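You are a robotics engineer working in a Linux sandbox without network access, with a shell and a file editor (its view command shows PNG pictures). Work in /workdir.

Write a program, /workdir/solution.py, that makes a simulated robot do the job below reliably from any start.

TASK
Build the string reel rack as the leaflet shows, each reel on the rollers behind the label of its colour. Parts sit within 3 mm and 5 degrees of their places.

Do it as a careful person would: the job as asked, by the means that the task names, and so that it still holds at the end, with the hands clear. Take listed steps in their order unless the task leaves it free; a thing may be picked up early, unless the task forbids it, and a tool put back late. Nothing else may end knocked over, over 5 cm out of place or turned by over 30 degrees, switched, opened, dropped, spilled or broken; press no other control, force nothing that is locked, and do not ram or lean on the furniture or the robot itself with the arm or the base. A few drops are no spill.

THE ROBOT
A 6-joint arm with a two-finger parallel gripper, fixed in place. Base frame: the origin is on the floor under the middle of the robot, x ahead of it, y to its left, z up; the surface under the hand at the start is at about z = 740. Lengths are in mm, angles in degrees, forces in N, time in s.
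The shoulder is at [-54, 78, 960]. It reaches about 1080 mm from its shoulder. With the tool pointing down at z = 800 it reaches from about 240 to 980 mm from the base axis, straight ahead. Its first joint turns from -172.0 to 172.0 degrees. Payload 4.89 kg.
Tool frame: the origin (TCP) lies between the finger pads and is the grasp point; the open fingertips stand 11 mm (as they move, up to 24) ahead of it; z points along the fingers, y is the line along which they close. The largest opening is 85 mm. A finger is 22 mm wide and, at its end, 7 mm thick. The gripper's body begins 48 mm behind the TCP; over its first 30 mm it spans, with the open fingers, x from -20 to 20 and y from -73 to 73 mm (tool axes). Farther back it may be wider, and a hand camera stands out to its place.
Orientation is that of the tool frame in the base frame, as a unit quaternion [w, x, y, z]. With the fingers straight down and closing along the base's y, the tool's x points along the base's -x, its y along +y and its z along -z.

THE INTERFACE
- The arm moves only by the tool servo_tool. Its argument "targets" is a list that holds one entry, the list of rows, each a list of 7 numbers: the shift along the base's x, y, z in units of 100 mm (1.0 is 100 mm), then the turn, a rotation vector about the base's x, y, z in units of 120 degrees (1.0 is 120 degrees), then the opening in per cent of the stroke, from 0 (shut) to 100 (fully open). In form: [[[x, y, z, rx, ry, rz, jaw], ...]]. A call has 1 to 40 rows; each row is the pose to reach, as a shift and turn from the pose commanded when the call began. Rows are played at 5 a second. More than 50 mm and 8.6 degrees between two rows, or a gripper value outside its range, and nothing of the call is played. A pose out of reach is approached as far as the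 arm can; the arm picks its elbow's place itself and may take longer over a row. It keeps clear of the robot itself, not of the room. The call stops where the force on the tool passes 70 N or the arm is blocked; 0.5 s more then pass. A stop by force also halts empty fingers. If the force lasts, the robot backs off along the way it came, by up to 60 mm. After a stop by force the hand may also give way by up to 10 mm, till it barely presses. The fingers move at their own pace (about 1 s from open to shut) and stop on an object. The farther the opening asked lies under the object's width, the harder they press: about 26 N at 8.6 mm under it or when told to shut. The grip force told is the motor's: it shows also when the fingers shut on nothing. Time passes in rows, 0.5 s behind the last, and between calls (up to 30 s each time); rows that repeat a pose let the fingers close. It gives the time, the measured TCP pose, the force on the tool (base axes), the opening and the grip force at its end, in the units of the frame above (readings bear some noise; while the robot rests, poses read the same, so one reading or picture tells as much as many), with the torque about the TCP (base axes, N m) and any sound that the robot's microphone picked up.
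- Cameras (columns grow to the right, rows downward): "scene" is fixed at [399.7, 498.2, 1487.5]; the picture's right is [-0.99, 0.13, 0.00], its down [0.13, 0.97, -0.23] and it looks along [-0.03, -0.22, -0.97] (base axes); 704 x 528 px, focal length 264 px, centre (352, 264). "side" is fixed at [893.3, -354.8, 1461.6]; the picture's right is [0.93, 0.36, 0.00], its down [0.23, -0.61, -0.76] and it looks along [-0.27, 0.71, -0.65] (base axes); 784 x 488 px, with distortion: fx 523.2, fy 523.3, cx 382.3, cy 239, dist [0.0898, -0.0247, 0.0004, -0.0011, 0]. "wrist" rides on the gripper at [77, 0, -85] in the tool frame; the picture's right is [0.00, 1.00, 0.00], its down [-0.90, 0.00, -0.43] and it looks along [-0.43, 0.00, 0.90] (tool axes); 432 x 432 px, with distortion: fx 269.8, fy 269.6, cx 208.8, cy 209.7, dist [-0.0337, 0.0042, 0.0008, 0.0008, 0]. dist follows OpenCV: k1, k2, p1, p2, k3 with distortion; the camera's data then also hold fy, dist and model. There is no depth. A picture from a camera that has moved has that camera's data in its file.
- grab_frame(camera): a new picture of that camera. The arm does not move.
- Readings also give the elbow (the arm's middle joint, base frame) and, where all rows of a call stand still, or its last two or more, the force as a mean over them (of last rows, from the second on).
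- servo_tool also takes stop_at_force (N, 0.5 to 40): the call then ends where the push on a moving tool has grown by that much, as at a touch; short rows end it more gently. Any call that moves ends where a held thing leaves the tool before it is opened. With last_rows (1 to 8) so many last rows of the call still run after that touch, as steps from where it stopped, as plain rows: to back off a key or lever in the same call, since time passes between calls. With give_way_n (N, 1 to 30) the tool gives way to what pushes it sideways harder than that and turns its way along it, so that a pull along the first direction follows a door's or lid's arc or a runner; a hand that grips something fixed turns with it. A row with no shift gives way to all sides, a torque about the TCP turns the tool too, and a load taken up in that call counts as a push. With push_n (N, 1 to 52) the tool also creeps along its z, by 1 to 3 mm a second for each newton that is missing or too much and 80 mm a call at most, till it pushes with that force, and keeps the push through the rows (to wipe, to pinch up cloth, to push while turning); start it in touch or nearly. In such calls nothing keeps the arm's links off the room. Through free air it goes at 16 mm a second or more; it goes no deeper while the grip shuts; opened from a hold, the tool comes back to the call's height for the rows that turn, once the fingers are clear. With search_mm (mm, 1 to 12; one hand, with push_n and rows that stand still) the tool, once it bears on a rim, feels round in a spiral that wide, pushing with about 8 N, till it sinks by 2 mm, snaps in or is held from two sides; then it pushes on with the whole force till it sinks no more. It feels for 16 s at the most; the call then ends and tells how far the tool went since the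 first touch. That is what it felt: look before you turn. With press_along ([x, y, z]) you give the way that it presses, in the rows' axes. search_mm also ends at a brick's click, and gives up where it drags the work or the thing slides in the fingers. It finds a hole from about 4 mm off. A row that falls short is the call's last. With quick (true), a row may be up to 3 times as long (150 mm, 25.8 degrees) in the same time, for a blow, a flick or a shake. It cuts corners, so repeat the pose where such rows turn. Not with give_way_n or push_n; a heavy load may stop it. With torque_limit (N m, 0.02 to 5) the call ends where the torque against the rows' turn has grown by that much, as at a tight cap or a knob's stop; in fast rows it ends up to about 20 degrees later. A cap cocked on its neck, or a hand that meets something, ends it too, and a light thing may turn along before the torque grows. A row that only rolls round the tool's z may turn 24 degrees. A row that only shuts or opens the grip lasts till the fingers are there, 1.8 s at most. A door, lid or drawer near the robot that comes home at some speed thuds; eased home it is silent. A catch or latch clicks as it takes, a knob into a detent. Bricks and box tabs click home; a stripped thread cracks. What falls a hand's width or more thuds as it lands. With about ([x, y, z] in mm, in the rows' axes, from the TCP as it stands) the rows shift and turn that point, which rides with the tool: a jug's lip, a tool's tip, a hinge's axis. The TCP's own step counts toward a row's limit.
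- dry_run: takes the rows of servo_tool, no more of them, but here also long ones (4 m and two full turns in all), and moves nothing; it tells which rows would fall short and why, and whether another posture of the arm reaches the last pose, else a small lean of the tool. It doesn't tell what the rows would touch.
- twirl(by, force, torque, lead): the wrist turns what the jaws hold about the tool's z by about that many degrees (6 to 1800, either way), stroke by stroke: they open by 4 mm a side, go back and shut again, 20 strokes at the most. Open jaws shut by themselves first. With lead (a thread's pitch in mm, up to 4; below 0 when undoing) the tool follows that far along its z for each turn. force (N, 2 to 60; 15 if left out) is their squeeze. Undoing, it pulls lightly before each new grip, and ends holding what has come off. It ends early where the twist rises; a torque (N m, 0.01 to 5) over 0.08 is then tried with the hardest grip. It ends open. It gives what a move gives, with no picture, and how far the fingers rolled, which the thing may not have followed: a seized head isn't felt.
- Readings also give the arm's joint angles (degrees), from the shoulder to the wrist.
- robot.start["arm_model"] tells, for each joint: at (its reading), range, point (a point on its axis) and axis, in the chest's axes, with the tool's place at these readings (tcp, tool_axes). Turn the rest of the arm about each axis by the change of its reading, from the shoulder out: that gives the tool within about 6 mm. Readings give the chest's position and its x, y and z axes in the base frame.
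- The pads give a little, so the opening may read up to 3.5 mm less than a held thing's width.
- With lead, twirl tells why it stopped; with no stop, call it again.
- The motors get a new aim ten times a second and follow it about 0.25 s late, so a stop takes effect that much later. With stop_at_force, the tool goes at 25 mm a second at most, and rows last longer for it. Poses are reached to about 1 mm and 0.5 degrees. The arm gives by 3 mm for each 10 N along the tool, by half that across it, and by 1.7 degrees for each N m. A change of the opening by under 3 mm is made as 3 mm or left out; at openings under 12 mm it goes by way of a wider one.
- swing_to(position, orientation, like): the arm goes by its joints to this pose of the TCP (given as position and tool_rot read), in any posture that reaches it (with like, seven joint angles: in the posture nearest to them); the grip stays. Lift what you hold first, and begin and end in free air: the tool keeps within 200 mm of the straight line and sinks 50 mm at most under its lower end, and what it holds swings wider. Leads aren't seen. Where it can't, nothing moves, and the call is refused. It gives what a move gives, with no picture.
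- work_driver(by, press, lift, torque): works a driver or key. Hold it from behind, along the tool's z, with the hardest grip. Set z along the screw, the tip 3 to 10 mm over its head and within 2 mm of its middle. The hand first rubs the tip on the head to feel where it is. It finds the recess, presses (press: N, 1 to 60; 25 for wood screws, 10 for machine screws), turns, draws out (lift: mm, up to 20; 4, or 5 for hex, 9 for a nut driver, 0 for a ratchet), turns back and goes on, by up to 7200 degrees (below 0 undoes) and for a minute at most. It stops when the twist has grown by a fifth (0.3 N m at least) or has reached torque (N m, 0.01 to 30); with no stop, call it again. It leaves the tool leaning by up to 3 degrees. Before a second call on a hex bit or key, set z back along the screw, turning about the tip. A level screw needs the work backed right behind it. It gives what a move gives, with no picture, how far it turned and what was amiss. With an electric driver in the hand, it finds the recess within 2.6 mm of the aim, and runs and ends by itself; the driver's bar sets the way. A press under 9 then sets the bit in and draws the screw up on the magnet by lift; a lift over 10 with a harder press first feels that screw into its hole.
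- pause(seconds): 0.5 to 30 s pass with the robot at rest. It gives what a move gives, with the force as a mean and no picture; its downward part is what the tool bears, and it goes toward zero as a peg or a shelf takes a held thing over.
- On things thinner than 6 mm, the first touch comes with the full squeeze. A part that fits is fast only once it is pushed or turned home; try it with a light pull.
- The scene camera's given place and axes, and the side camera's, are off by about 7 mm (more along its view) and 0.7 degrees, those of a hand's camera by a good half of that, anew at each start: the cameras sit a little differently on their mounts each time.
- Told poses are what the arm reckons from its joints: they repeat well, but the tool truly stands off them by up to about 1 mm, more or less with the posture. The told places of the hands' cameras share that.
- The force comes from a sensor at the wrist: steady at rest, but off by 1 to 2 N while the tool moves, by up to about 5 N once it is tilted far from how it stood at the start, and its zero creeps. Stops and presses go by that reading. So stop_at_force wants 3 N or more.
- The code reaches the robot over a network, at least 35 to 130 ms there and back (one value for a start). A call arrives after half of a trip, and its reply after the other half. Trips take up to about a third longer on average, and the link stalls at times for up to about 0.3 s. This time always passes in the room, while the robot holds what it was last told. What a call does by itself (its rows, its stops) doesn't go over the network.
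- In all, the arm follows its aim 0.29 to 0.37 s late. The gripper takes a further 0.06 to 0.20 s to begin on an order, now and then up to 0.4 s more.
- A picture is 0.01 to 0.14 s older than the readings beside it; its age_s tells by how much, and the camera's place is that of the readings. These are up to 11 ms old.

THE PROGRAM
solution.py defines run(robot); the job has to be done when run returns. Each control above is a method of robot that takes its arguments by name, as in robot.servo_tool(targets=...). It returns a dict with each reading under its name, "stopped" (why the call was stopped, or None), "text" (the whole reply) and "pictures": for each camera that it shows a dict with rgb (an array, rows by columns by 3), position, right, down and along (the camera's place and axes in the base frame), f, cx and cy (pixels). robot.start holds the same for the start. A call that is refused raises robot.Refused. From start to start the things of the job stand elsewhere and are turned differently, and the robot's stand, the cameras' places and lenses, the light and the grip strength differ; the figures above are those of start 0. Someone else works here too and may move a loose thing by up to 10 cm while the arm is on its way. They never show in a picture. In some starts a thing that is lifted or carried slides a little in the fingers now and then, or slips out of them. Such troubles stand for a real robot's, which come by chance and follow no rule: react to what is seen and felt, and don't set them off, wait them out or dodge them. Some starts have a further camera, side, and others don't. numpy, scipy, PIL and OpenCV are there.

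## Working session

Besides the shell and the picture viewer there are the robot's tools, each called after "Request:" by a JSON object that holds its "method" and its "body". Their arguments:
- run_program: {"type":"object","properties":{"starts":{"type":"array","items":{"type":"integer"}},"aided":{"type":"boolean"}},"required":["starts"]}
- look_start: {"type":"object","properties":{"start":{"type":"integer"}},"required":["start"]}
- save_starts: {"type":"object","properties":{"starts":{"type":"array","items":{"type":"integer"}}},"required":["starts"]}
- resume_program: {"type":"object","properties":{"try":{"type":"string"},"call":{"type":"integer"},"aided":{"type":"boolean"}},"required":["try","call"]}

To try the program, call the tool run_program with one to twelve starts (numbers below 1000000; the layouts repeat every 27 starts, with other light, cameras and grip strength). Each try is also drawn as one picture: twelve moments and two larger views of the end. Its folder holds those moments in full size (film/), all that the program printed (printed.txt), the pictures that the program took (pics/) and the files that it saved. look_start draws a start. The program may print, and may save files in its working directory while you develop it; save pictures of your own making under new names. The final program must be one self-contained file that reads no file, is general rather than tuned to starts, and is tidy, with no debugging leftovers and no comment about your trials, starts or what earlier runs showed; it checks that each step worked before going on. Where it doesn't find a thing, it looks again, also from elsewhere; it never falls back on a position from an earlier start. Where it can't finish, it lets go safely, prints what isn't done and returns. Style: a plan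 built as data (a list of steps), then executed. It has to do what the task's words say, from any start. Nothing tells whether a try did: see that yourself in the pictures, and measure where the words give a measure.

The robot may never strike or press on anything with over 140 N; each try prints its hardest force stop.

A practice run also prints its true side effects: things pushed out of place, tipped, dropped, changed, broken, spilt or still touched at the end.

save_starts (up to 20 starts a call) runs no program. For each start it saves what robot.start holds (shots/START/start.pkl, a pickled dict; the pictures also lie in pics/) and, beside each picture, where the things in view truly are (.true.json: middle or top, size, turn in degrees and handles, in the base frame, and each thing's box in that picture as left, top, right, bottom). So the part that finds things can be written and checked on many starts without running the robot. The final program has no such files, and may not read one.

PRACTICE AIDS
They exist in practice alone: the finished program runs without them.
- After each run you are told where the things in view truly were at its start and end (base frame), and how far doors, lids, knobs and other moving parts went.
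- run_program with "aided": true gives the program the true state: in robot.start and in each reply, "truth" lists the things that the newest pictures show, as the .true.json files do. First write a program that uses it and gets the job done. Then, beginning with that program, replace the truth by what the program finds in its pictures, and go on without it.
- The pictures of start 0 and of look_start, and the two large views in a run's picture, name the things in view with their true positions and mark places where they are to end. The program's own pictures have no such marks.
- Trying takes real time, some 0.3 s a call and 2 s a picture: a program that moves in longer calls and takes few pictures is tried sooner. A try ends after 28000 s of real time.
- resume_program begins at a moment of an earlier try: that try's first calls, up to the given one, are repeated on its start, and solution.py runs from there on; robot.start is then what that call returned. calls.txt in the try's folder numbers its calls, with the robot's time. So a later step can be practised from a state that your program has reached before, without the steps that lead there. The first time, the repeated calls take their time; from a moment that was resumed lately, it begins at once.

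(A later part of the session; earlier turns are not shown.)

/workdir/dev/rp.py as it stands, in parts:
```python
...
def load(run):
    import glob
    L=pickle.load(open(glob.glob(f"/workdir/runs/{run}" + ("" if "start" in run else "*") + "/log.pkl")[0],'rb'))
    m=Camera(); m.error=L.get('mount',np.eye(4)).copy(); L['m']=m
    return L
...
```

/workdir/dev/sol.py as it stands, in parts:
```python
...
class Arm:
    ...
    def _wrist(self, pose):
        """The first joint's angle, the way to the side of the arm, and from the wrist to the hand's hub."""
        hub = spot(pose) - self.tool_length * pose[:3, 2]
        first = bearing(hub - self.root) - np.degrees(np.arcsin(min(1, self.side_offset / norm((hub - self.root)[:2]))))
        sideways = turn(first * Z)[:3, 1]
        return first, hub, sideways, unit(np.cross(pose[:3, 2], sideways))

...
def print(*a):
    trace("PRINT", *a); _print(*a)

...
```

Request:
{"method": "run_program", "body": {"starts": [2000,2001,2002,2003,2004,2005,2006,2007,2008,2009,2010,2011], "aided": false}}

```text
start 2000: the program ran to its end; ended at 564 s after 281 calls; force stops 0; side effects: none; picture: runs/027_start2000/film.png
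truly, at the start (base frame, mm): reel rack base middle [579.0, 150.0, 763.0], turned -154.0 degrees; black divider middle [428.0, 469.0, 778.0], turned -70.0 degrees; black divider middle [351.0, 517.0, 778.0], turned 94.0 degrees; black divider middle [258.0, 592.0, 770.0], turned -41.0 degrees; black divider middle [474.0, 584.0, 770.0], turned -118.0 degrees; steel roller middle [269.0, 311.0, 758.0], turned -135.0 degrees; yellow upright middle [474.0, 357.0, 841.0], turned -45.0 degrees; steel roller middle [308.0, 350.0, 758.0], turned -135.0 degrees; yellow upright middle [524.0, 407.0, 841.0], turned -45.0 degrees; wooden top bar middle [349.0, 391.0, 763.0], turned -45.0 degrees; teal string reel middle [796.0, -10.0, 808.0], turned -135.0 degrees; orange string reel middle [846.0, -59.0, 808.0], turned -135.0 degrees; purple string reel middle [750.0, 43.0, 808.0], turned -135.0 degrees; rack parts board middle [359.0, 402.0, 754.0], turned -45.0 degrees
truly, at the end (base frame, mm): reel rack base middle [579.0, 150.0, 763.0], turned -154.0 degrees; black divider middle [609.0, 153.0, 780.0], turned -154.0 degrees; black divider middle [560.0, 129.0, 780.0], turned 26.0 degrees; black divider middle [657.0, 176.0, 780.0], turned -154.0 degrees; black divider middle [511.0, 106.0, 780.0], turned -154.0 degrees; steel roller middle [570.0, 173.0, 800.0], turned -64.0 degrees; yellow upright middle [689.0, 191.0, 855.0], turned 155.0 degrees; steel roller middle [599.0, 109.0, 800.0], turned -64.0 degrees; yellow upright middle [479.0, 90.0, 855.0], turned -70.0 degrees; wooden top bar middle [584.0, 141.0, 937.0], turned 26.0 degrees; teal string reel middle [634.0, 165.0, 856.0], turned 116.0 degrees; orange string reel middle [584.0, 141.0, 856.0],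 turned -64.0 degrees; purple string reel middle [535.0, 117.0, 856.0], turned -64.0 degrees
The rack is built.

start 2001: the program ran to its end; ended at 608 s after 305 calls; force stops 0; side effects: none; picture: runs/027_start2001/film.png
truly, at the start (base frame, mm): reel rack base middle [617.0, 281.0, 763.0], turned -97.0 degrees; black divider middle [406.0, 775.0, 770.0], turned 171.0 degrees; black divider middle [387.0, 644.0, 778.0], turned -141.0 degrees; black divider middle [584.0, 613.0, 770.0], turned -140.0 degrees; black divider middle [470.0, 510.0, 778.0], turned -41.0 degrees; steel roller middle [281.0, 426.0, 758.0], turned -140.0 degrees; yellow upright middle [490.0, 453.0, 841.0], turned -50.0 degrees; steel roller middle [323.0, 461.0, 758.0], turned -140.0 degrees; yellow upright middle [544.0, 497.0, 841.0], turned -50.0 degrees; wooden top bar middle [317.0, 538.0, 763.0], turned -54.0 degrees; teal string reel middle [832.0, 96.0, 808.0], turned -135.0 degrees; orange string reel middle [881.0, 47.0, 808.0], turned -135.0 degrees; purple string reel middle [785.0, 149.0, 808.0], turned -135.0 degrees; reel board middle [833.0, 98.0, 771.0], turned -45.0 degrees
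truly, at the end (base frame, mm): reel rack base middle [617.0, 281.0, 763.0], turned -97.0 degrees; black divider middle [638.0, 360.0, 780.0], turned 83.0 degrees; black divider middle [631.0, 306.0, 780.0], turned 82.0 degrees; black divider middle [625.0, 252.0, 780.0], turned 83.0 degrees; black divider middle [617.0, 199.0, 780.0], turned -97.0 degrees; steel roller middle [593.0, 283.0, 800.0], turned 173.0 degrees; yellow upright middle [613.0, 164.0, 855.0], turned -18.0 degrees; steel roller middle [663.0, 275.0, 800.0], turned -7.0 degrees; yellow upright middle [643.0, 394.0, 855.0], turned -166.0 degrees; wooden top bar middle [628.0, 279.0, 937.0], turned -97.0 degrees; teal string reel middle [635.0, 333.0, 856.0], turned 173.0 degrees; orange string reel middle [628.0, 279.0, 856.0], turned 173.0 degrees; purple string reel middle [621.0, 226.0, 856.0], turned 173.0 degrees
The rack is built.

start 2002: the program ran to its end; ended at 563 s after 282 calls; force stops 0; side effects: none; picture: runs/027_start2002/film.png
truly, at the start (base frame, mm): reel rack base middle [629.0, 222.0, 763.0], turned 123.0 degrees; black divider middle [454.0, 654.0, 770.0], turned 91.0 degrees; black divider middle [549.0, 574.0, 770.0], turned 44.0 degrees; black divider middle [390.0, 511.0, 778.0], turned 21.0 degrees; black divider middle [496.0, 463.0, 778.0], turned -45.0 degrees; steel roller middle [304.0, 347.0, 758.0], turned -135.0 degrees; yellow upright middle [510.0, 393.0, 841.0], turned -45.0 degrees; steel roller middle [343.0, 385.0, 758.0], turned -135.0 degrees; yellow upright middle [559.0, 442.0, 841.0], turned -45.0 degrees; wooden top bar middle [384.0, 426.0, 763.0], turned -45.0 degrees; teal string reel middle [832.0, 26.0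, 808.0], turned -135.0 degrees; orange string reel middle [881.0, -24.0, 808.0], turned -135.0 degrees; purple string reel middle [785.0, 78.0, 808.0], turned -135.0 degrees; reel board middle [833.0, 27.0, 771.0], turned -45.0 degrees
truly, at the end (base frame, mm): reel rack base middle [629.0, 222.0, 763.0], turned 123.0 degrees; black divider middle [664.0, 148.0, 780.0], turned 123.0 degrees; black divider middle [605.0, 239.0, 780.0], turned 123.0 degrees; black divider middle [634.0, 194.0, 780.0], turned -57.0 degrees; black divider middle [576.0, 285.0, 780.0], turned -57.0 degrees; steel roller middle [650.0, 235.0, 800.0], turned -147.0 degrees; yellow upright middle [557.0, 314.0, 855.0], turned -117.0 degrees; steel roller middle [591.0, 197.0, 800.0], turned -147.0 degrees; yellow upright middle [683.0, 119.0, 855.0], turned 29.0 degrees; wooden top bar middle [620.0, 216.0, 937.0], turned -57.0 degrees; teal string reel middle [649.0, 171.0, 856.0], turned -147.0 degrees; orange string reel middle [620.0, 217.0, 855.0], turned -147.0 degrees; purple string reel middle [590.0, 262.0, 855.0], turned -147.0 degrees
The rack is built.

start 2003: the program ran to its end; ended at 602 s after 289 calls; force stops 0; side effects: none; picture: runs/027_start2003/film.png
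truly, at the start (base frame, mm): reel rack base middle [654.0, 374.0, 763.0], turned 122.0 degrees; black divider middle [322.0, 801.0, 770.0], turned 129.0 degrees; black divider middle [468.0, 754.0, 770.0], turned -132.0 degrees; black divider middle [454.0, 643.0, 778.0], turned -44.0 degrees; black divider middle [529.0, 632.0, 778.0], turned 145.0 degrees; steel roller middle [304.0, 485.0, 758.0], turned -134.0 degrees; yellow upright middle [509.0, 533.0, 841.0], turned -44.0 degrees; steel roller middle [342.0, 525.0, 758.0], turned -134.0 degrees; yellow upright middle [558.0, 584.0, 841.0], turned -44.0 degrees; wooden top bar middle [383.0, 566.0, 763.0], turned -44.0 degrees; teal string reel middle [832.0, 167.0, 808.0], turned -135.0 degrees; orange string reel middle [881.0, 117.0, 808.0], turned -135.0 degrees; purple string reel middle [785.0, 219.0, 808.0], turned -135.0 degrees; rack parts board middle [393.0, 577.0, 754.0], turned -44.0 degrees
truly, at the end (base frame, mm): reel rack base middle [654.0, 374.0, 763.0], turned 122.0 degrees; black divider middle [658.0, 345.0, 780.0], turned 121.0 degrees; black divider middle [630.0, 392.0, 780.0], turned 122.0 degrees; black divider middle [687.0, 299.0, 780.0], turned -59.0 degrees; black divider middle [602.0, 438.0, 780.0], turned 122.0 degrees; steel roller middle [614.0, 350.0, 800.0], turned 31.0 degrees; yellow upright middle [704.0, 270.0, 855.0], turned 24.0 degrees; steel roller middle [675.0, 386.0, 800.0], turned 32.0 degrees; yellow upright middle [584.0, 468.0, 855.0], turned -123.0 degrees; wooden top bar middle [645.0, 368.0, 937.0], turned -58.0 degrees; teal string reel middle [672.0, 323.0, 855.0], turned -148.0 degrees; orange string reel middle [644.0, 369.0, 855.0], turned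 -148.0 degrees; purple string reel middle [616.0, 414.0, 856.0], turned -148.0 degrees
top bar onto the uprights: the part slipped out of the fingers
The rack is built.

start 2004: the program ran to its end; ended at 590 s after 282 calls; force stops 0; side effects: none; picture: runs/027_start2004/film.png
truly, at the start (base frame, mm): reel rack base middle [678.0, 235.0, 763.0], turned 31.0 degrees; black divider middle [467.0, 564.0, 778.0], turned 28.0 degrees; black divider middle [425.0, 768.0, 770.0], turned -21.0 degrees; black divider middle [564.0, 616.0, 770.0], turned 37.0 degrees; black divider middle [517.0, 594.0, 778.0], turned -136.0 degrees; steel roller middle [355.0, 373.0, 758.0], turned -136.0 degrees; yellow upright middle [561.0, 417.0, 841.0], turned -46.0 degrees; steel roller middle [394.0, 411.0, 758.0], turned -136.0 degrees; yellow upright middle [611.0, 466.0, 841.0], turned -46.0 degrees; wooden top bar middle [435.0, 452.0, 763.0], turned -46.0 degrees; teal string reel middle [859.0, 69.0, 808.0], turned -139.0 degrees; orange string reel middle [905.0, 16.0, 808.0], turned -139.0 degrees; purple string reel middle [816.0, 125.0, 808.0], turned -139.0 degrees; rack parts board middle [446.0, 462.0, 754.0], turned -46.0 degrees
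truly, at the end (base frame, mm): reel rack base middle [678.0, 235.0, 763.0], turned 31.0 degrees; black divider middle [649.0, 231.0, 780.0], turned -149.0 degrees; black divider middle [603.0, 204.0, 780.0], turned -149.0 degrees; black divider middle [742.0, 287.0, 780.0], turned -149.0 degrees; black divider middle [696.0, 259.0, 780.0], turned -149.0 degrees; steel roller middle [690.0, 215.0, 800.0], turned -59.0 degrees; yellow upright middle [572.0, 185.0, 855.0], turned -53.0 degrees; steel roller middle [655.0, 276.0, 800.0], turned -59.0 degrees; yellow upright middle [772.0, 304.0, 855.0], turned 144.0 degrees; wooden top bar middle [672.0, 245.0, 937.0], turned 31.0 degrees; teal string reel middle [626.0, 217.0, 856.0], turned 121.0 degrees; orange string reel middle [672.0, 245.0, 856.0], turned 121.0 degrees; purple string reel middle [719.0, 273.0, 856.0], turned -59.0 degrees
The rack is built.

start 2005: the program ran to its end; ended at 573 s after 273 calls; force stops 0; side effects: none; picture: runs/027_start2005/film.png
truly, at the start (base frame, mm): reel rack base middle [601.0, 164.0, 763.0], turned 59.0 degrees; black divider middle [428.0, 523.0, 778.0], turned 130.0 degrees; black divider middle [298.0, 661.0, 770.0], turned 93.0 degrees; black divider middle [465.0, 487.0, 778.0], turned 125.0 degrees; black divider middle [460.0, 428.0, 778.0], turned -45.0 degrees; steel roller middle [269.0, 311.0, 758.0], turned -135.0 degrees; yellow upright middle [474.0, 357.0, 841.0], turned -45.0 degrees; steel roller middle [308.0, 350.0, 758.0], turned -135.0 degrees; yellow upright middle [524.0, 407.0, 841.0], turned -45.0 degrees; wooden top bar middle [349.0, 391.0, 763.0], turned -45.0 degrees; teal string reel middle [796.0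, -10.0, 808.0], turned -135.0 degrees; orange string reel middle [846.0, -59.0, 808.0], turned -135.0 degrees; purple string reel middle [750.0, 43.0, 808.0], turned -135.0 degrees; rack parts board middle [359.0, 402.0, 754.0], turned -45.0 degrees
truly, at the end (base frame, mm): reel rack base middle [601.0, 164.0, 763.0], turned 59.0 degrees; black divider middle [550.0, 100.0, 780.0], turned 59.0 degrees; black divider middle [633.0, 240.0, 780.0], turned -120.0 degrees; black divider middle [605.0, 193.0, 780.0], turned 60.0 degrees; black divider middle [578.0, 146.0, 780.0], turned -120.0 degrees; steel roller middle [622.0, 152.0, 800.0], turned -30.0 degrees; yellow upright middle [651.0, 270.0, 855.0], turned -163.0 degrees; steel roller middle [561.0, 188.0, 800.0], turned -30.0 degrees; yellow upright middle [533.0, 70.0, 855.0], turned -35.0 degrees; wooden top bar middle [592.0, 170.0, 937.0], turned 59.0 degrees; teal string reel middle [564.0, 123.0, 855.0], turned 150.0 degrees; orange string reel middle [591.0, 169.0, 855.0], turned 150.0 degrees; purple string reel middle [619.0, 216.0, 855.0], turned 150.0 degrees
The rack is built.

start 2006: the program ran to its end; ended at 533 s after 275 calls; force stops 0; side effects: none; picture: runs/027_start2006/film.png
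truly, at the start (base frame, mm): reel rack base middle [612.0, 297.0, 763.0], turned -107.0 degrees; black divider middle [393.0, 664.0, 778.0], turned -49.0 degrees; black divider middle [429.0, 622.0, 778.0], turned -49.0 degrees; black divider middle [454.0, 533.0, 778.0], turned -159.0 degrees; black divider middle [373.0, 744.0, 770.0], turned 5.0 degrees; steel roller middle [302.0, 435.0, 758.0], turned -139.0 degrees; yellow upright middle [510.0, 465.0, 841.0], turned -49.0 degrees; steel roller middle [343.0, 471.0, 758.0], turned -139.0 degrees; yellow upright middle [564.0, 510.0, 841.0], turned -49.0 degrees; wooden top bar middle [387.0, 509.0, 763.0], turned -49.0 degrees; teal string reel middle [832.0, 96.0, 808.0], turned -135.0 degrees; orange string reel middle [881.0, 47.0, 808.0], turned -135.0 degrees; purple string reel middle [785.0, 149.0, 808.0], turned -135.0 degrees; rack parts board middle [399.0, 518.0, 754.0], turned -49.0 degrees
truly, at the end (base frame, mm): reel rack base middle [612.0, 297.0, 763.0], turned -107.0 degrees; black divider middle [615.0, 269.0, 780.0], turned -107.0 degrees; black divider middle [646.0, 372.0, 780.0], turned -107.0 degrees; black divider middle [598.0, 217.0, 780.0], turned -107.0 degrees; black divider middle [630.0, 320.0, 780.0], turned -107.0 degrees; steel roller middle [589.0, 305.0, 800.0], turned 163.0 degrees; yellow upright middle [588.0, 184.0, 855.0], turned -30.0 degrees; steel roller middle [656.0, 285.0, 800.0], turned 163.0 degrees; yellow upright middle [657.0, 405.0, 855.0], turned 180.0 degrees; wooden top bar middle [623.0, 295.0, 937.0], turned -107.0 degrees; teal string reel middle [639.0, 346.0, 856.0], turned 163.0 degrees; orange string reel middle [623.0, 294.0, 856.0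], turned 163.0 degrees; purple string reel middle [606.0, 242.0, 856.0], turned 163.0 degrees
The rack is built.

start 2007: the program ran to its end; ended at 673 s after 312 calls; force stops 0; side effects: none; picture: runs/027_start2007/film.png
truly, at the start (base frame, mm): reel rack base middle [600.0, 341.0, 763.0], turned 112.0 degrees; black divider middle [373.0, 606.0, 778.0], turned 154.0 degrees; black divider middle [366.0, 817.0, 770.0], turned -52.0 degrees; black divider middle [473.0, 706.0, 770.0], turned -134.0 degrees; black divider middle [460.0, 581.0, 778.0], turned -46.0 degrees; steel roller middle [252.0, 454.0, 758.0], turned -136.0 degrees; yellow upright middle [459.0, 495.0, 841.0], turned -46.0 degrees; steel roller middle [292.0, 492.0, 758.0], turned -136.0 degrees; yellow upright middle [510.0, 543.0, 841.0], turned -46.0 degrees; wooden top bar middle [334.0, 532.0, 763.0], turned -46.0 degrees; teal string reel middle [796.0, 132.0, 808.0], turned -135.0 degrees; orange string reel middle [846.0, 82.0, 808.0], turned -135.0 degrees; purple string reel middle [750.0, 184.0, 808.0], turned -135.0 degrees; rack parts board middle [345.0, 542.0, 754.0], turned -46.0 degrees
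truly, at the end (base frame, mm): reel rack base middle [600.0, 341.0, 763.0], turned 112.0 degrees; black divider middle [621.0, 262.0, 780.0], turned 112.0 degrees; black divider middle [600.0, 312.0, 780.0], turned -68.0 degrees; black divider middle [580.0, 362.0, 780.0], turned 112.0 degrees; black divider middle [559.0, 412.0, 780.0], turned -68.0 degrees; steel roller middle [623.0, 350.0, 800.0], turned 22.0 degrees; yellow upright middle [546.0, 445.0, 855.0], turned -134.0 degrees; steel roller middle [557.0, 323.0, 800.0], turned 22.0 degrees; yellow upright middle [633.0, 230.0, 855.0], turned 13.0 degrees; wooden top bar middle [590.0, 336.0, 937.0], turned 112.0 degrees; teal string reel middle [610.0, 287.0, 856.0], turned -158.0 degrees; orange string reel middle [590.0, 338.0, 855.0], turned -158.0 degrees; purple string reel middle [569.0, 387.0, 856.0], turned -158.0 degrees
The rack is built.

start 2008: the program ran to its end; ended at 616 s after 300 calls; force stops 0; side effects: none; picture: runs/027_start2008/film.png
truly, at the start (base frame, mm): reel rack base middle [674.0, 328.0, 763.0], turned 145.0 degrees; black divider middle [474.0, 769.0, 778.0], turned -64.0 degrees; black divider middle [601.0, 709.0, 770.0], turned 51.0 degrees; black divider middle [444.0, 683.0, 778.0], turned 130.0 degrees; black divider middle [540.0, 614.0, 778.0], turned -47.0 degrees; steel roller middle [345.0, 503.0, 758.0], turned -137.0 degrees; yellow upright middle [552.0, 543.0, 841.0], turned -47.0 degrees; steel roller middle [385.0, 541.0, 758.0], turned -137.0 degrees; yellow upright middle [603.0, 591.0, 841.0], turned -47.0 degrees; wooden top bar middle [427.0, 581.0, 763.0], turned -47.0 degrees; teal string reel middle [902.0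, 167.0, 808.0], turned -135.0 degrees; orange string reel middle [952.0, 117.0, 808.0], turned -135.0 degrees; purple string reel middle [856.0, 219.0, 808.0], turned -135.0 degrees; rack parts board middle [438.0, 591.0, 754.0], turned -47.0 degrees
truly, at the end (base frame, mm): reel rack base middle [674.0, 328.0, 763.0], turned 145.0 degrees; black divider middle [690.0, 304.0, 780.0], turned -34.0 degrees; black divider middle [646.0, 335.0, 780.0], turned 146.0 degrees; black divider middle [735.0, 274.0, 780.0], turned 146.0 degrees; black divider middle [601.0, 365.0, 780.0], turned -34.0 degrees; steel roller middle [648.0, 290.0, 800.0], turned 56.0 degrees; yellow upright middle [572.0, 385.0, 855.0], turned -104.0 degrees; steel roller middle [688.0, 348.0, 800.0], turned 56.0 degrees; yellow upright middle [763.0, 253.0, 855.0], turned 46.0 degrees; wooden top bar middle [668.0, 319.0, 937.0], turned 145.0 degrees; teal string reel middle [712.0, 289.0, 856.0], turned -124.0 degrees; orange string reel middle [667.0, 320.0, 855.0], turned -124.0 degrees; purple string reel middle [623.0, 350.0, 856.0], turned -124.0 degrees
The rack is built.

start 2009: the program ran to its end; ended at 602 s after 295 calls; force stops 0; side effects: none; picture: runs/027_start2009/film.png
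truly, at the start (base frame, mm): reel rack base middle [515.0, 350.0, 763.0], turned 35.0 degrees; black divider middle [259.0, 790.0, 770.0], turned -26.0 degrees; black divider middle [346.0, 684.0, 778.0], turned -45.0 degrees; black divider middle [468.0, 731.0, 770.0], turned -32.0 degrees; black divider middle [381.0, 639.0, 778.0], turned -53.0 degrees; steel roller middle [233.0, 488.0, 758.0], turned -135.0 degrees; yellow upright middle [439.0, 534.0, 841.0], turned -45.0 degrees; steel roller middle [272.0, 527.0, 758.0], turned -135.0 degrees; yellow upright middle [488.0, 583.0, 841.0], turned -45.0 degrees; wooden top bar middle [293.0, 550.0, 759.0], turned -45.0 degrees; teal string reel middle [736.0, 192.0, 808.0], turned -149.0 degrees; orange string reel middle [772.0, 131.0, 808.0], turned -149.0 degrees; purple string reel middle [704.0, 254.0, 808.0], turned -149.0 degrees; reel board middle [738.0, 193.0, 771.0], turned -59.0 degrees
truly, at the end (base frame, mm): reel rack base middle [515.0, 350.0, 763.0], turned 35.0 degrees; black divider middle [442.0, 312.0, 780.0], turned -144.0 degrees; black divider middle [530.0, 375.0, 780.0], turned -145.0 degrees; black divider middle [486.0, 343.0, 780.0], turned -145.0 degrees; black divider middle [574.0, 406.0, 780.0], turned -145.0 degrees; steel roller middle [529.0, 331.0, 800.0], turned 125.0 degrees; yellow upright middle [603.0, 426.0, 855.0], turned 147.0 degrees; steel roller middle [489.0, 389.0, 800.0], turned 125.0 degrees; yellow upright middle [414.0, 291.0, 855.0], turned -66.0 degrees; wooden top bar middle [509.0, 359.0, 937.0], turned 35.0 degrees; teal string reel middle [464.0, 328.0, 855.0], turned 125.0 degrees; orange string reel middle [508.0, 359.0, 855.0], turned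 -55.0 degrees; purple string reel middle [552.0, 390.0, 856.0], turned -55.0 degrees
The rack is built.

start 2010: the program ran to its end; ended at 733 s after 355 calls; force stops 0; side effects: none; picture: runs/027_start2010/film.png
truly, at the start (base frame, mm): reel rack base middle [598.0, 266.0, 763.0], turned 76.0 degrees; black divider middle [449.0, 590.0, 778.0], turned -49.0 degrees; black divider middle [390.0, 623.0, 778.0], turned 160.0 degrees; black divider middle [560.0, 628.0, 770.0], turned 31.0 degrees; black divider middle [287.0, 704.0, 770.0], turned 87.0 degrees; steel roller middle [304.0, 417.0, 758.0], turned -135.0 degrees; yellow upright middle [510.0, 463.0, 841.0], turned -45.0 degrees; steel roller middle [343.0, 456.0, 758.0], turned -135.0 degrees; yellow upright middle [559.0, 513.0, 841.0], turned -45.0 degrees; wooden top bar middle [384.0, 497.0, 763.0], turned -45.0 degrees; teal string reel middle [832.0, 96.0, 808.0], turned -135.0 degrees; orange string reel middle [881.0, 47.0, 808.0], turned -135.0 degrees; purple string reel middle [785.0, 149.0, 808.0], turned -135.0 degrees; rack parts board middle [395.0, 508.0, 754.0], turned -45.0 degrees
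truly, at the end (base frame, mm): reel rack base middle [598.0, 266.0, 763.0], turned 76.0 degrees; black divider middle [568.0, 190.0, 780.0], turned -104.0 degrees; black divider middle [581.0, 242.0, 780.0], turned 76.0 degrees; black divider middle [607.0, 347.0, 780.0], turned -104.0 degrees; black divider middle [594.0, 295.0, 780.0], turned -103.0 degrees; steel roller middle [622.0, 261.0, 800.0], turned -13.0 degrees; yellow upright middle [560.0, 156.0, 855.0], turned -17.0 degrees; steel roller middle [553.0, 277.0, 800.0], turned -14.0 degrees; yellow upright middle [615.0, 381.0, 855.0], turned -167.0 degrees; wooden top bar middle [588.0, 268.0, 937.0], turned 76.0 degrees; teal string reel middle [575.0, 216.0, 856.0], turned 166.0 degrees; orange string reel middle [588.0, 268.0, 856.0], turned 166.0 degrees; purple string reel middle [600.0, 321.0, 856.0], turned 166.0 degrees
divider into slot 3: the part slipped out of the fingers
The rack is built.

start 2011: the program ran to its end; ended at 543 s after 271 calls; force stops 0; side effects: none; picture: runs/027_start2011/film.png
truly, at the start (base frame, mm): reel rack base middle [619.0, 377.0, 763.0], turned -48.0 degrees; black divider middle [526.0, 737.0, 770.0], turned -140.0 degrees; black divider middle [389.0, 746.0, 778.0], turned 138.0 degrees; black divider middle [445.0, 643.0, 778.0], turned -50.0 degrees; black divider middle [481.0, 600.0, 778.0], turned -50.0 degrees; steel roller middle [280.0, 501.0, 758.0], turned -140.0 degrees; yellow upright middle [489.0, 529.0, 841.0], turned -50.0 degrees; steel roller middle [322.0, 536.0, 758.0], turned -140.0 degrees; yellow upright middle [542.0, 574.0, 841.0], turned -50.0 degrees; wooden top bar middle [376.0, 568.0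, 763.0], turned 125.0 degrees; teal string reel middle [832.0, 167.0, 808.0], turned -135.0 degrees; orange string reel middle [881.0, 118.0, 808.0], turned -135.0 degrees; purple string reel middle [785.0, 219.0, 808.0], turned -135.0 degrees; reel board middle [833.0, 168.0, 771.0], turned -45.0 degrees
truly, at the end (base frame, mm): reel rack base middle [619.0, 377.0, 763.0], turned -48.0 degrees; black divider middle [645.0, 364.0, 780.0], turned 132.0 degrees; black divider middle [609.0, 405.0, 780.0], turned 132.0 degrees; black divider middle [573.0, 445.0, 780.0], turned -48.0 degrees; black divider middle [681.0, 324.0, 780.0], turned -48.0 degrees; steel roller middle [601.0, 361.0, 800.0], turned 42.0 degrees; yellow upright middle [549.0, 471.0, 855.0], turned -121.0 degrees; steel roller middle [653.0, 409.0, 800.0], turned 42.0 degrees; yellow upright middle [704.0, 299.0, 855.0], turned 29.0 degrees; wooden top bar middle [627.0, 386.0, 937.0], turned -48.0 degrees; teal string reel middle [592.0, 425.0, 855.0], turned -138.0 degrees; orange string reel middle [626.0, 386.0, 856.0], turned -138.0 degrees; purple string reel middle [663.0, 344.0, 856.0], turned -138.0 degrees
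The rack is built.
```

```bash
cd /workdir/runs; ls 027_start2010 027_start2010/film | head -40; ls 027_start2010/pics | tail -4; grep -rl "truly, at the end" 027_start2010 2>/dev/null
```

```text
027_start2010:
calls.txt
film
film.png
pics
printed.txt
solution.py

027_start2010/film:
00_0s.png
01_45s.png
02_99s.png
03_127s.png
04_166s.png
05_204s.png
06_275s.png
07_328s.png
08_413s.png
09_516s.png
10_608s.png
11_733s.png
391_wrist.json
391_wrist.png
393_wrist.json
393_wrist.png
```

View /workdir/runs/027_start2010/film.png

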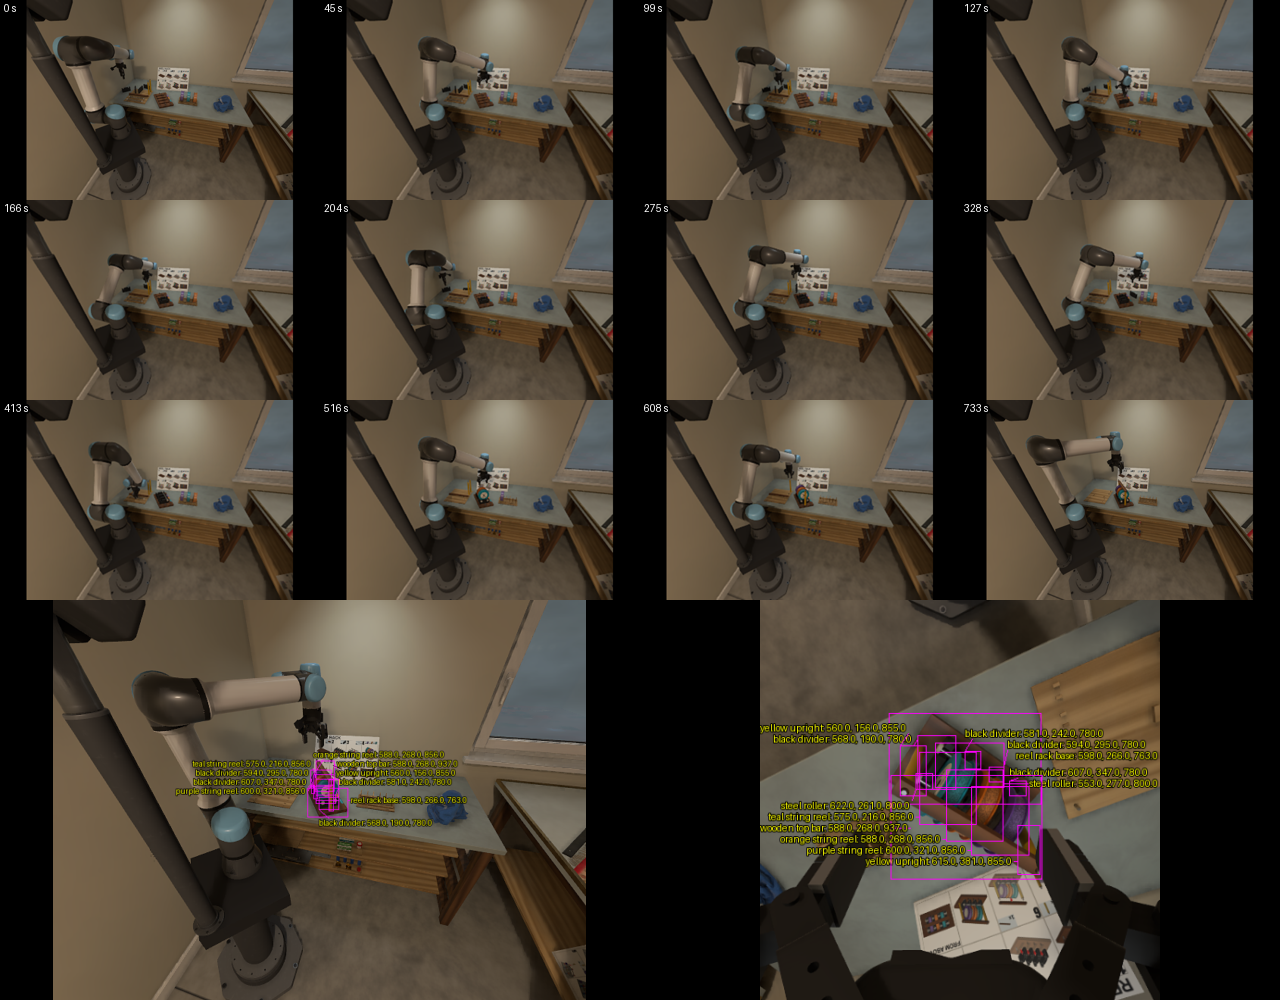

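```bash
cd /workdir/dev; cat > measure.py <<'E'
import sys,numpy as np
# per line: start, base x y yaw, then x y of 4 dividers, roller, upright, roller, upright, bar, teal, orange, purple
D=[(x,0) for x in (-81,-27,27,81)];R=[(0,-35),(0,35)];U=[(-116,0),(116,0)]
for l in sys.stdin:
    v=list(map(float,l.split())); a=np.radians(v[3]); M=np.array([[np.cos(a),np.sin(a)],[-np.sin(a),np.cos(a)]])
    P=(np.reshape(v[4:],(-1,2))-v[1:3])@M.T-(0,11)
    e=[np.linalg.norm(np.array(s)-p,axis=1).min() for p,s in zip(P,[D]*4+[R,U,R,U,[(0,0)],[(-54,0)],[(0,0)],[(54,0)]])]
    print(int(v[0]),len(e),'worst %.1f'%max(e),end=' | ')
E
python3 measure.py <<'E'
2000 579 150 -154 609 153 560 129 657 176 511 106 570 173 689 191 599 109 479 90 584 141 634 165 584 141 535 117
2001 617 281 -97 638 360 631 306 625 252 617 199 593 283 613 164 663 275 643 394 628 279 635 333 628 279 621 226
2002 629 222 123 664 148 605 239 634 194 576 285 650 235 557 314 591 197 683 119 620 216 649 171 620 217 590 262
2003 654 374 122 658 345 630 392 687 299 602 438 614 350 704 270 675 386 584 468 645 368 672 323 644 369 616 414
2004 678 235 31 649 231 603 204 742 287 696 259 690 215 572 185 655 276 772 304 672 245 626 217 672 245 719 273
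2005 601 164 59 550 100 633 240 605 193 578 146 622 152 651 270 561 188 533 70 592 170 564 123 591 169 619 216
2006 612 297 -107 615 269 646 372 598 217 630 320 589 305 588 184 656 285 657 405 623 295 639 346 623 294 606 242
2007 600 341 112 621 262 600 312 580 362 559 412 623 350 546 445 557 323 633 230 590 336 610 287 590 338 569 387
2008 674 328 145 690 304 646 335 735 274 601 365 648 290 572 385 688 348 763 253 668 319 712 289 667 320 623 350
2009 515 350 35 442 312 530 375 486 343 574 406 529 331 603 426 489 389 414 291 509 359 464 328 508 359 552 390
2010 598 266 76 568 190 581 242 607 347 594 295 622 261 560 156 553 277 615 381 588 268 575 216 588 268 600 321
2011 619 377 -48 645 364 609 405 573 445 681 324 601 361 549 471 653 409 704 299 627 386 592 425 626 386 663 344
E
cat > ends.py <<'E'
import sys,glob,json,cv2,numpy as np
ims=[]
for a in sys.argv[2:]:
    n,x,y,yaw=map(int,a.split(',')); t=np.radians(yaw); out=np.array([np.sin(t),-np.cos(t),0]); lab=np.array([x,y,762])+73*out
    best=None
    for f in sorted(glob.glob(f'/workdir/runs/{sys.argv[1]}_start{n}/pics/*_wrist.json'))[-14:]:
        j=json.load(open(f)); d=lab+[0,0,25]-20*out-np.array(j['position']); z=d@j['along']
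        u,v=j['cx']+j['f']*(d@j['right'])/z,j['cy']+j['f']*(d@j['down'])/z
        s=-(d@out)/np.linalg.norm(d)-np.hypot(u-216,v-170)/400
        if best is None or s>best[0]: best=(s,f,u,v)
    _,f,u,v=best; im=cv2.imread(f[:-4]+'png'); u,v=int(np.clip(u,110,322)),int(np.clip(v,110,322))
    im=cv2.resize((255*(im[v-110:v+110,u-110:u+110]/255)**0.7).astype(np.uint8),(300,300)); cv2.putText(im,str(n),(4,20),0,0.6,(255,255,255),2); ims.append(im)
while len(ims)%4: ims.append(ims[0]*0)
cv2.imwrite('a.png',np.vstack([np.hstack(ims[i:i+4]) for i in range(0,len(ims),4)]))
E
python3 ends.py 027 2000,579,150,-154 2001,617,281,-97 2002,629,222,123 2003,654,374,122 2004,678,235,31 2005,601,164,59 2006,612,297,-107 2007,600,341,112 2008,674,328,145 2009,515,350,35 2010,598,266,76 2011,619,377,-48
```

```text
2000 12 worst 2.1 | 2001 12 worst 1.2 | 2002 12 worst 1.1 | 2003 12 worst 2.2 | 2004 12 worst 1.7 | 2005 12 worst 1.2 | 2006 12 worst 1.4 | 2007 12 worst 1.1 | 2008 12 worst 1.8 | 2009 12 worst 1.5 | 2010 12 worst 1.1 | 2011 12 worst 2.0 | 
```

View /workdir/dev/a.png

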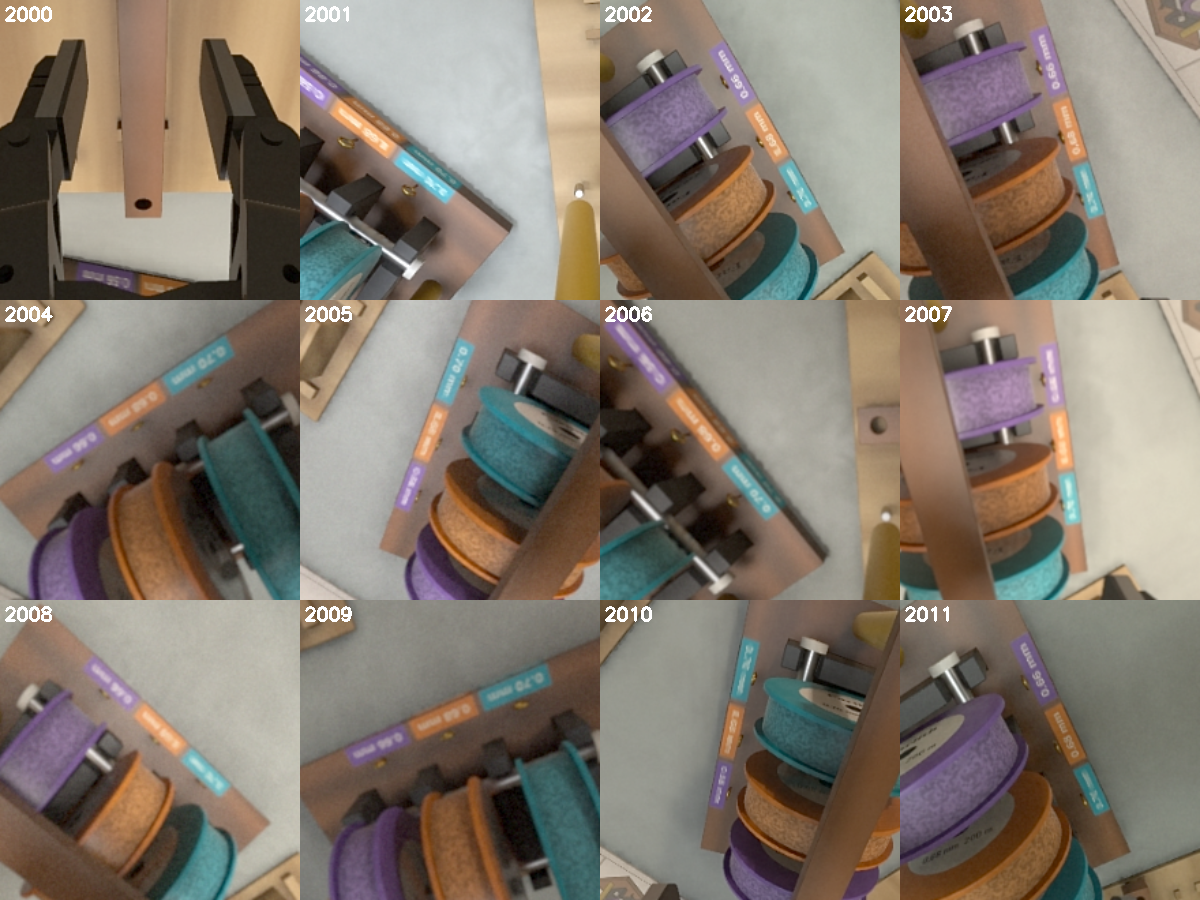

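```bash
cd /workdir; md5sum solution.py final_a.py; grep -n -E "open\(|import |pickle|start[0-9]|print\(" solution.py | cut -c1-140; grep -n "#" solution.py | sed -E 's/^([0-9]+):.*# ?/\1 /' | grep -v -- "-----" | cut -c1-90
```

```text
79d8c4aecbb4ea863bfa75ef76b3725f  solution.py
79d8c4aecbb4ea863bfa75ef76b3725f  final_a.py
6:import functools
7:import heapq
8:import itertools
9:from dataclasses import dataclass, field, replace
11:import cv2
12:import numpy as np
13:from numpy.linalg import inv, norm
14:from scipy.spatial import ConvexHull, KDTree
15:from scipy.spatial.transform import Rotation
16:from scipy.stats import qmc
1373:            print(f"{action.__name__}: {setback}")
1700:                print(f"{step}: {setback}")
1746:        print("The rack is built.")
1748:        print(f"Giving up, as {failure}. Not done: {', '.join(map(str, builder.undone())) or 'the whole rack'}.")
1752:        print(f"The hand could not be taken clear: {setback}")
257 Every part is gripped across its y. The base's origin is on its top, midway between it
370 the axis that it is round about
371 axes about which half a turn changes nothing
372 across the grip
373 straight up, till it is free of where it was kept
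374 how far above its seat it meets the rack
375 turns in which it may lie when it does not stand as in the rack
376 further turns in which it may be propped on other things
377 heights over the table at which it may stand
378 its points that must come down exactly over their places
379 points about which it looks much the same when turned upside down
443 hue and saturation, from and to, in a picture whose table is grey
518 glare bleaches paper
606 the share of the thing's edges that the pictures bear out
607 the same with more weight on the few edges that run across a part seen from its end
658 pixels within which the edges of a big thing are looked for, round by round
659 these hide little
792 the merit that makes it needless, turns, floors, count
1010 the tool's pose on the part
1013 the part's side that is up when it is set down
1014 it may go straight into the rack, without being set down and gripped anew
1015 the part's pose in the tool frame, once the pads have squared it
1016 of the fingers on their way to the part
1019 How a part that has fallen over is brought a quarter turn nearer to standing: its kin
1020 up, the side that is to be up, the side that the hand is on, the way and width across
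1021 The last ones only carry it to where there is room for that.
1121 bearing and distance
1123 swing, pitch and distance
1161 the tall things are not known till the base is
1435 a shallow hold will do to carry it to a free place
1444 the pads have not squared it: it is carried away as it lies
1553 the slot lies toward the end that dipped in
1719 the part's pose on the base
```

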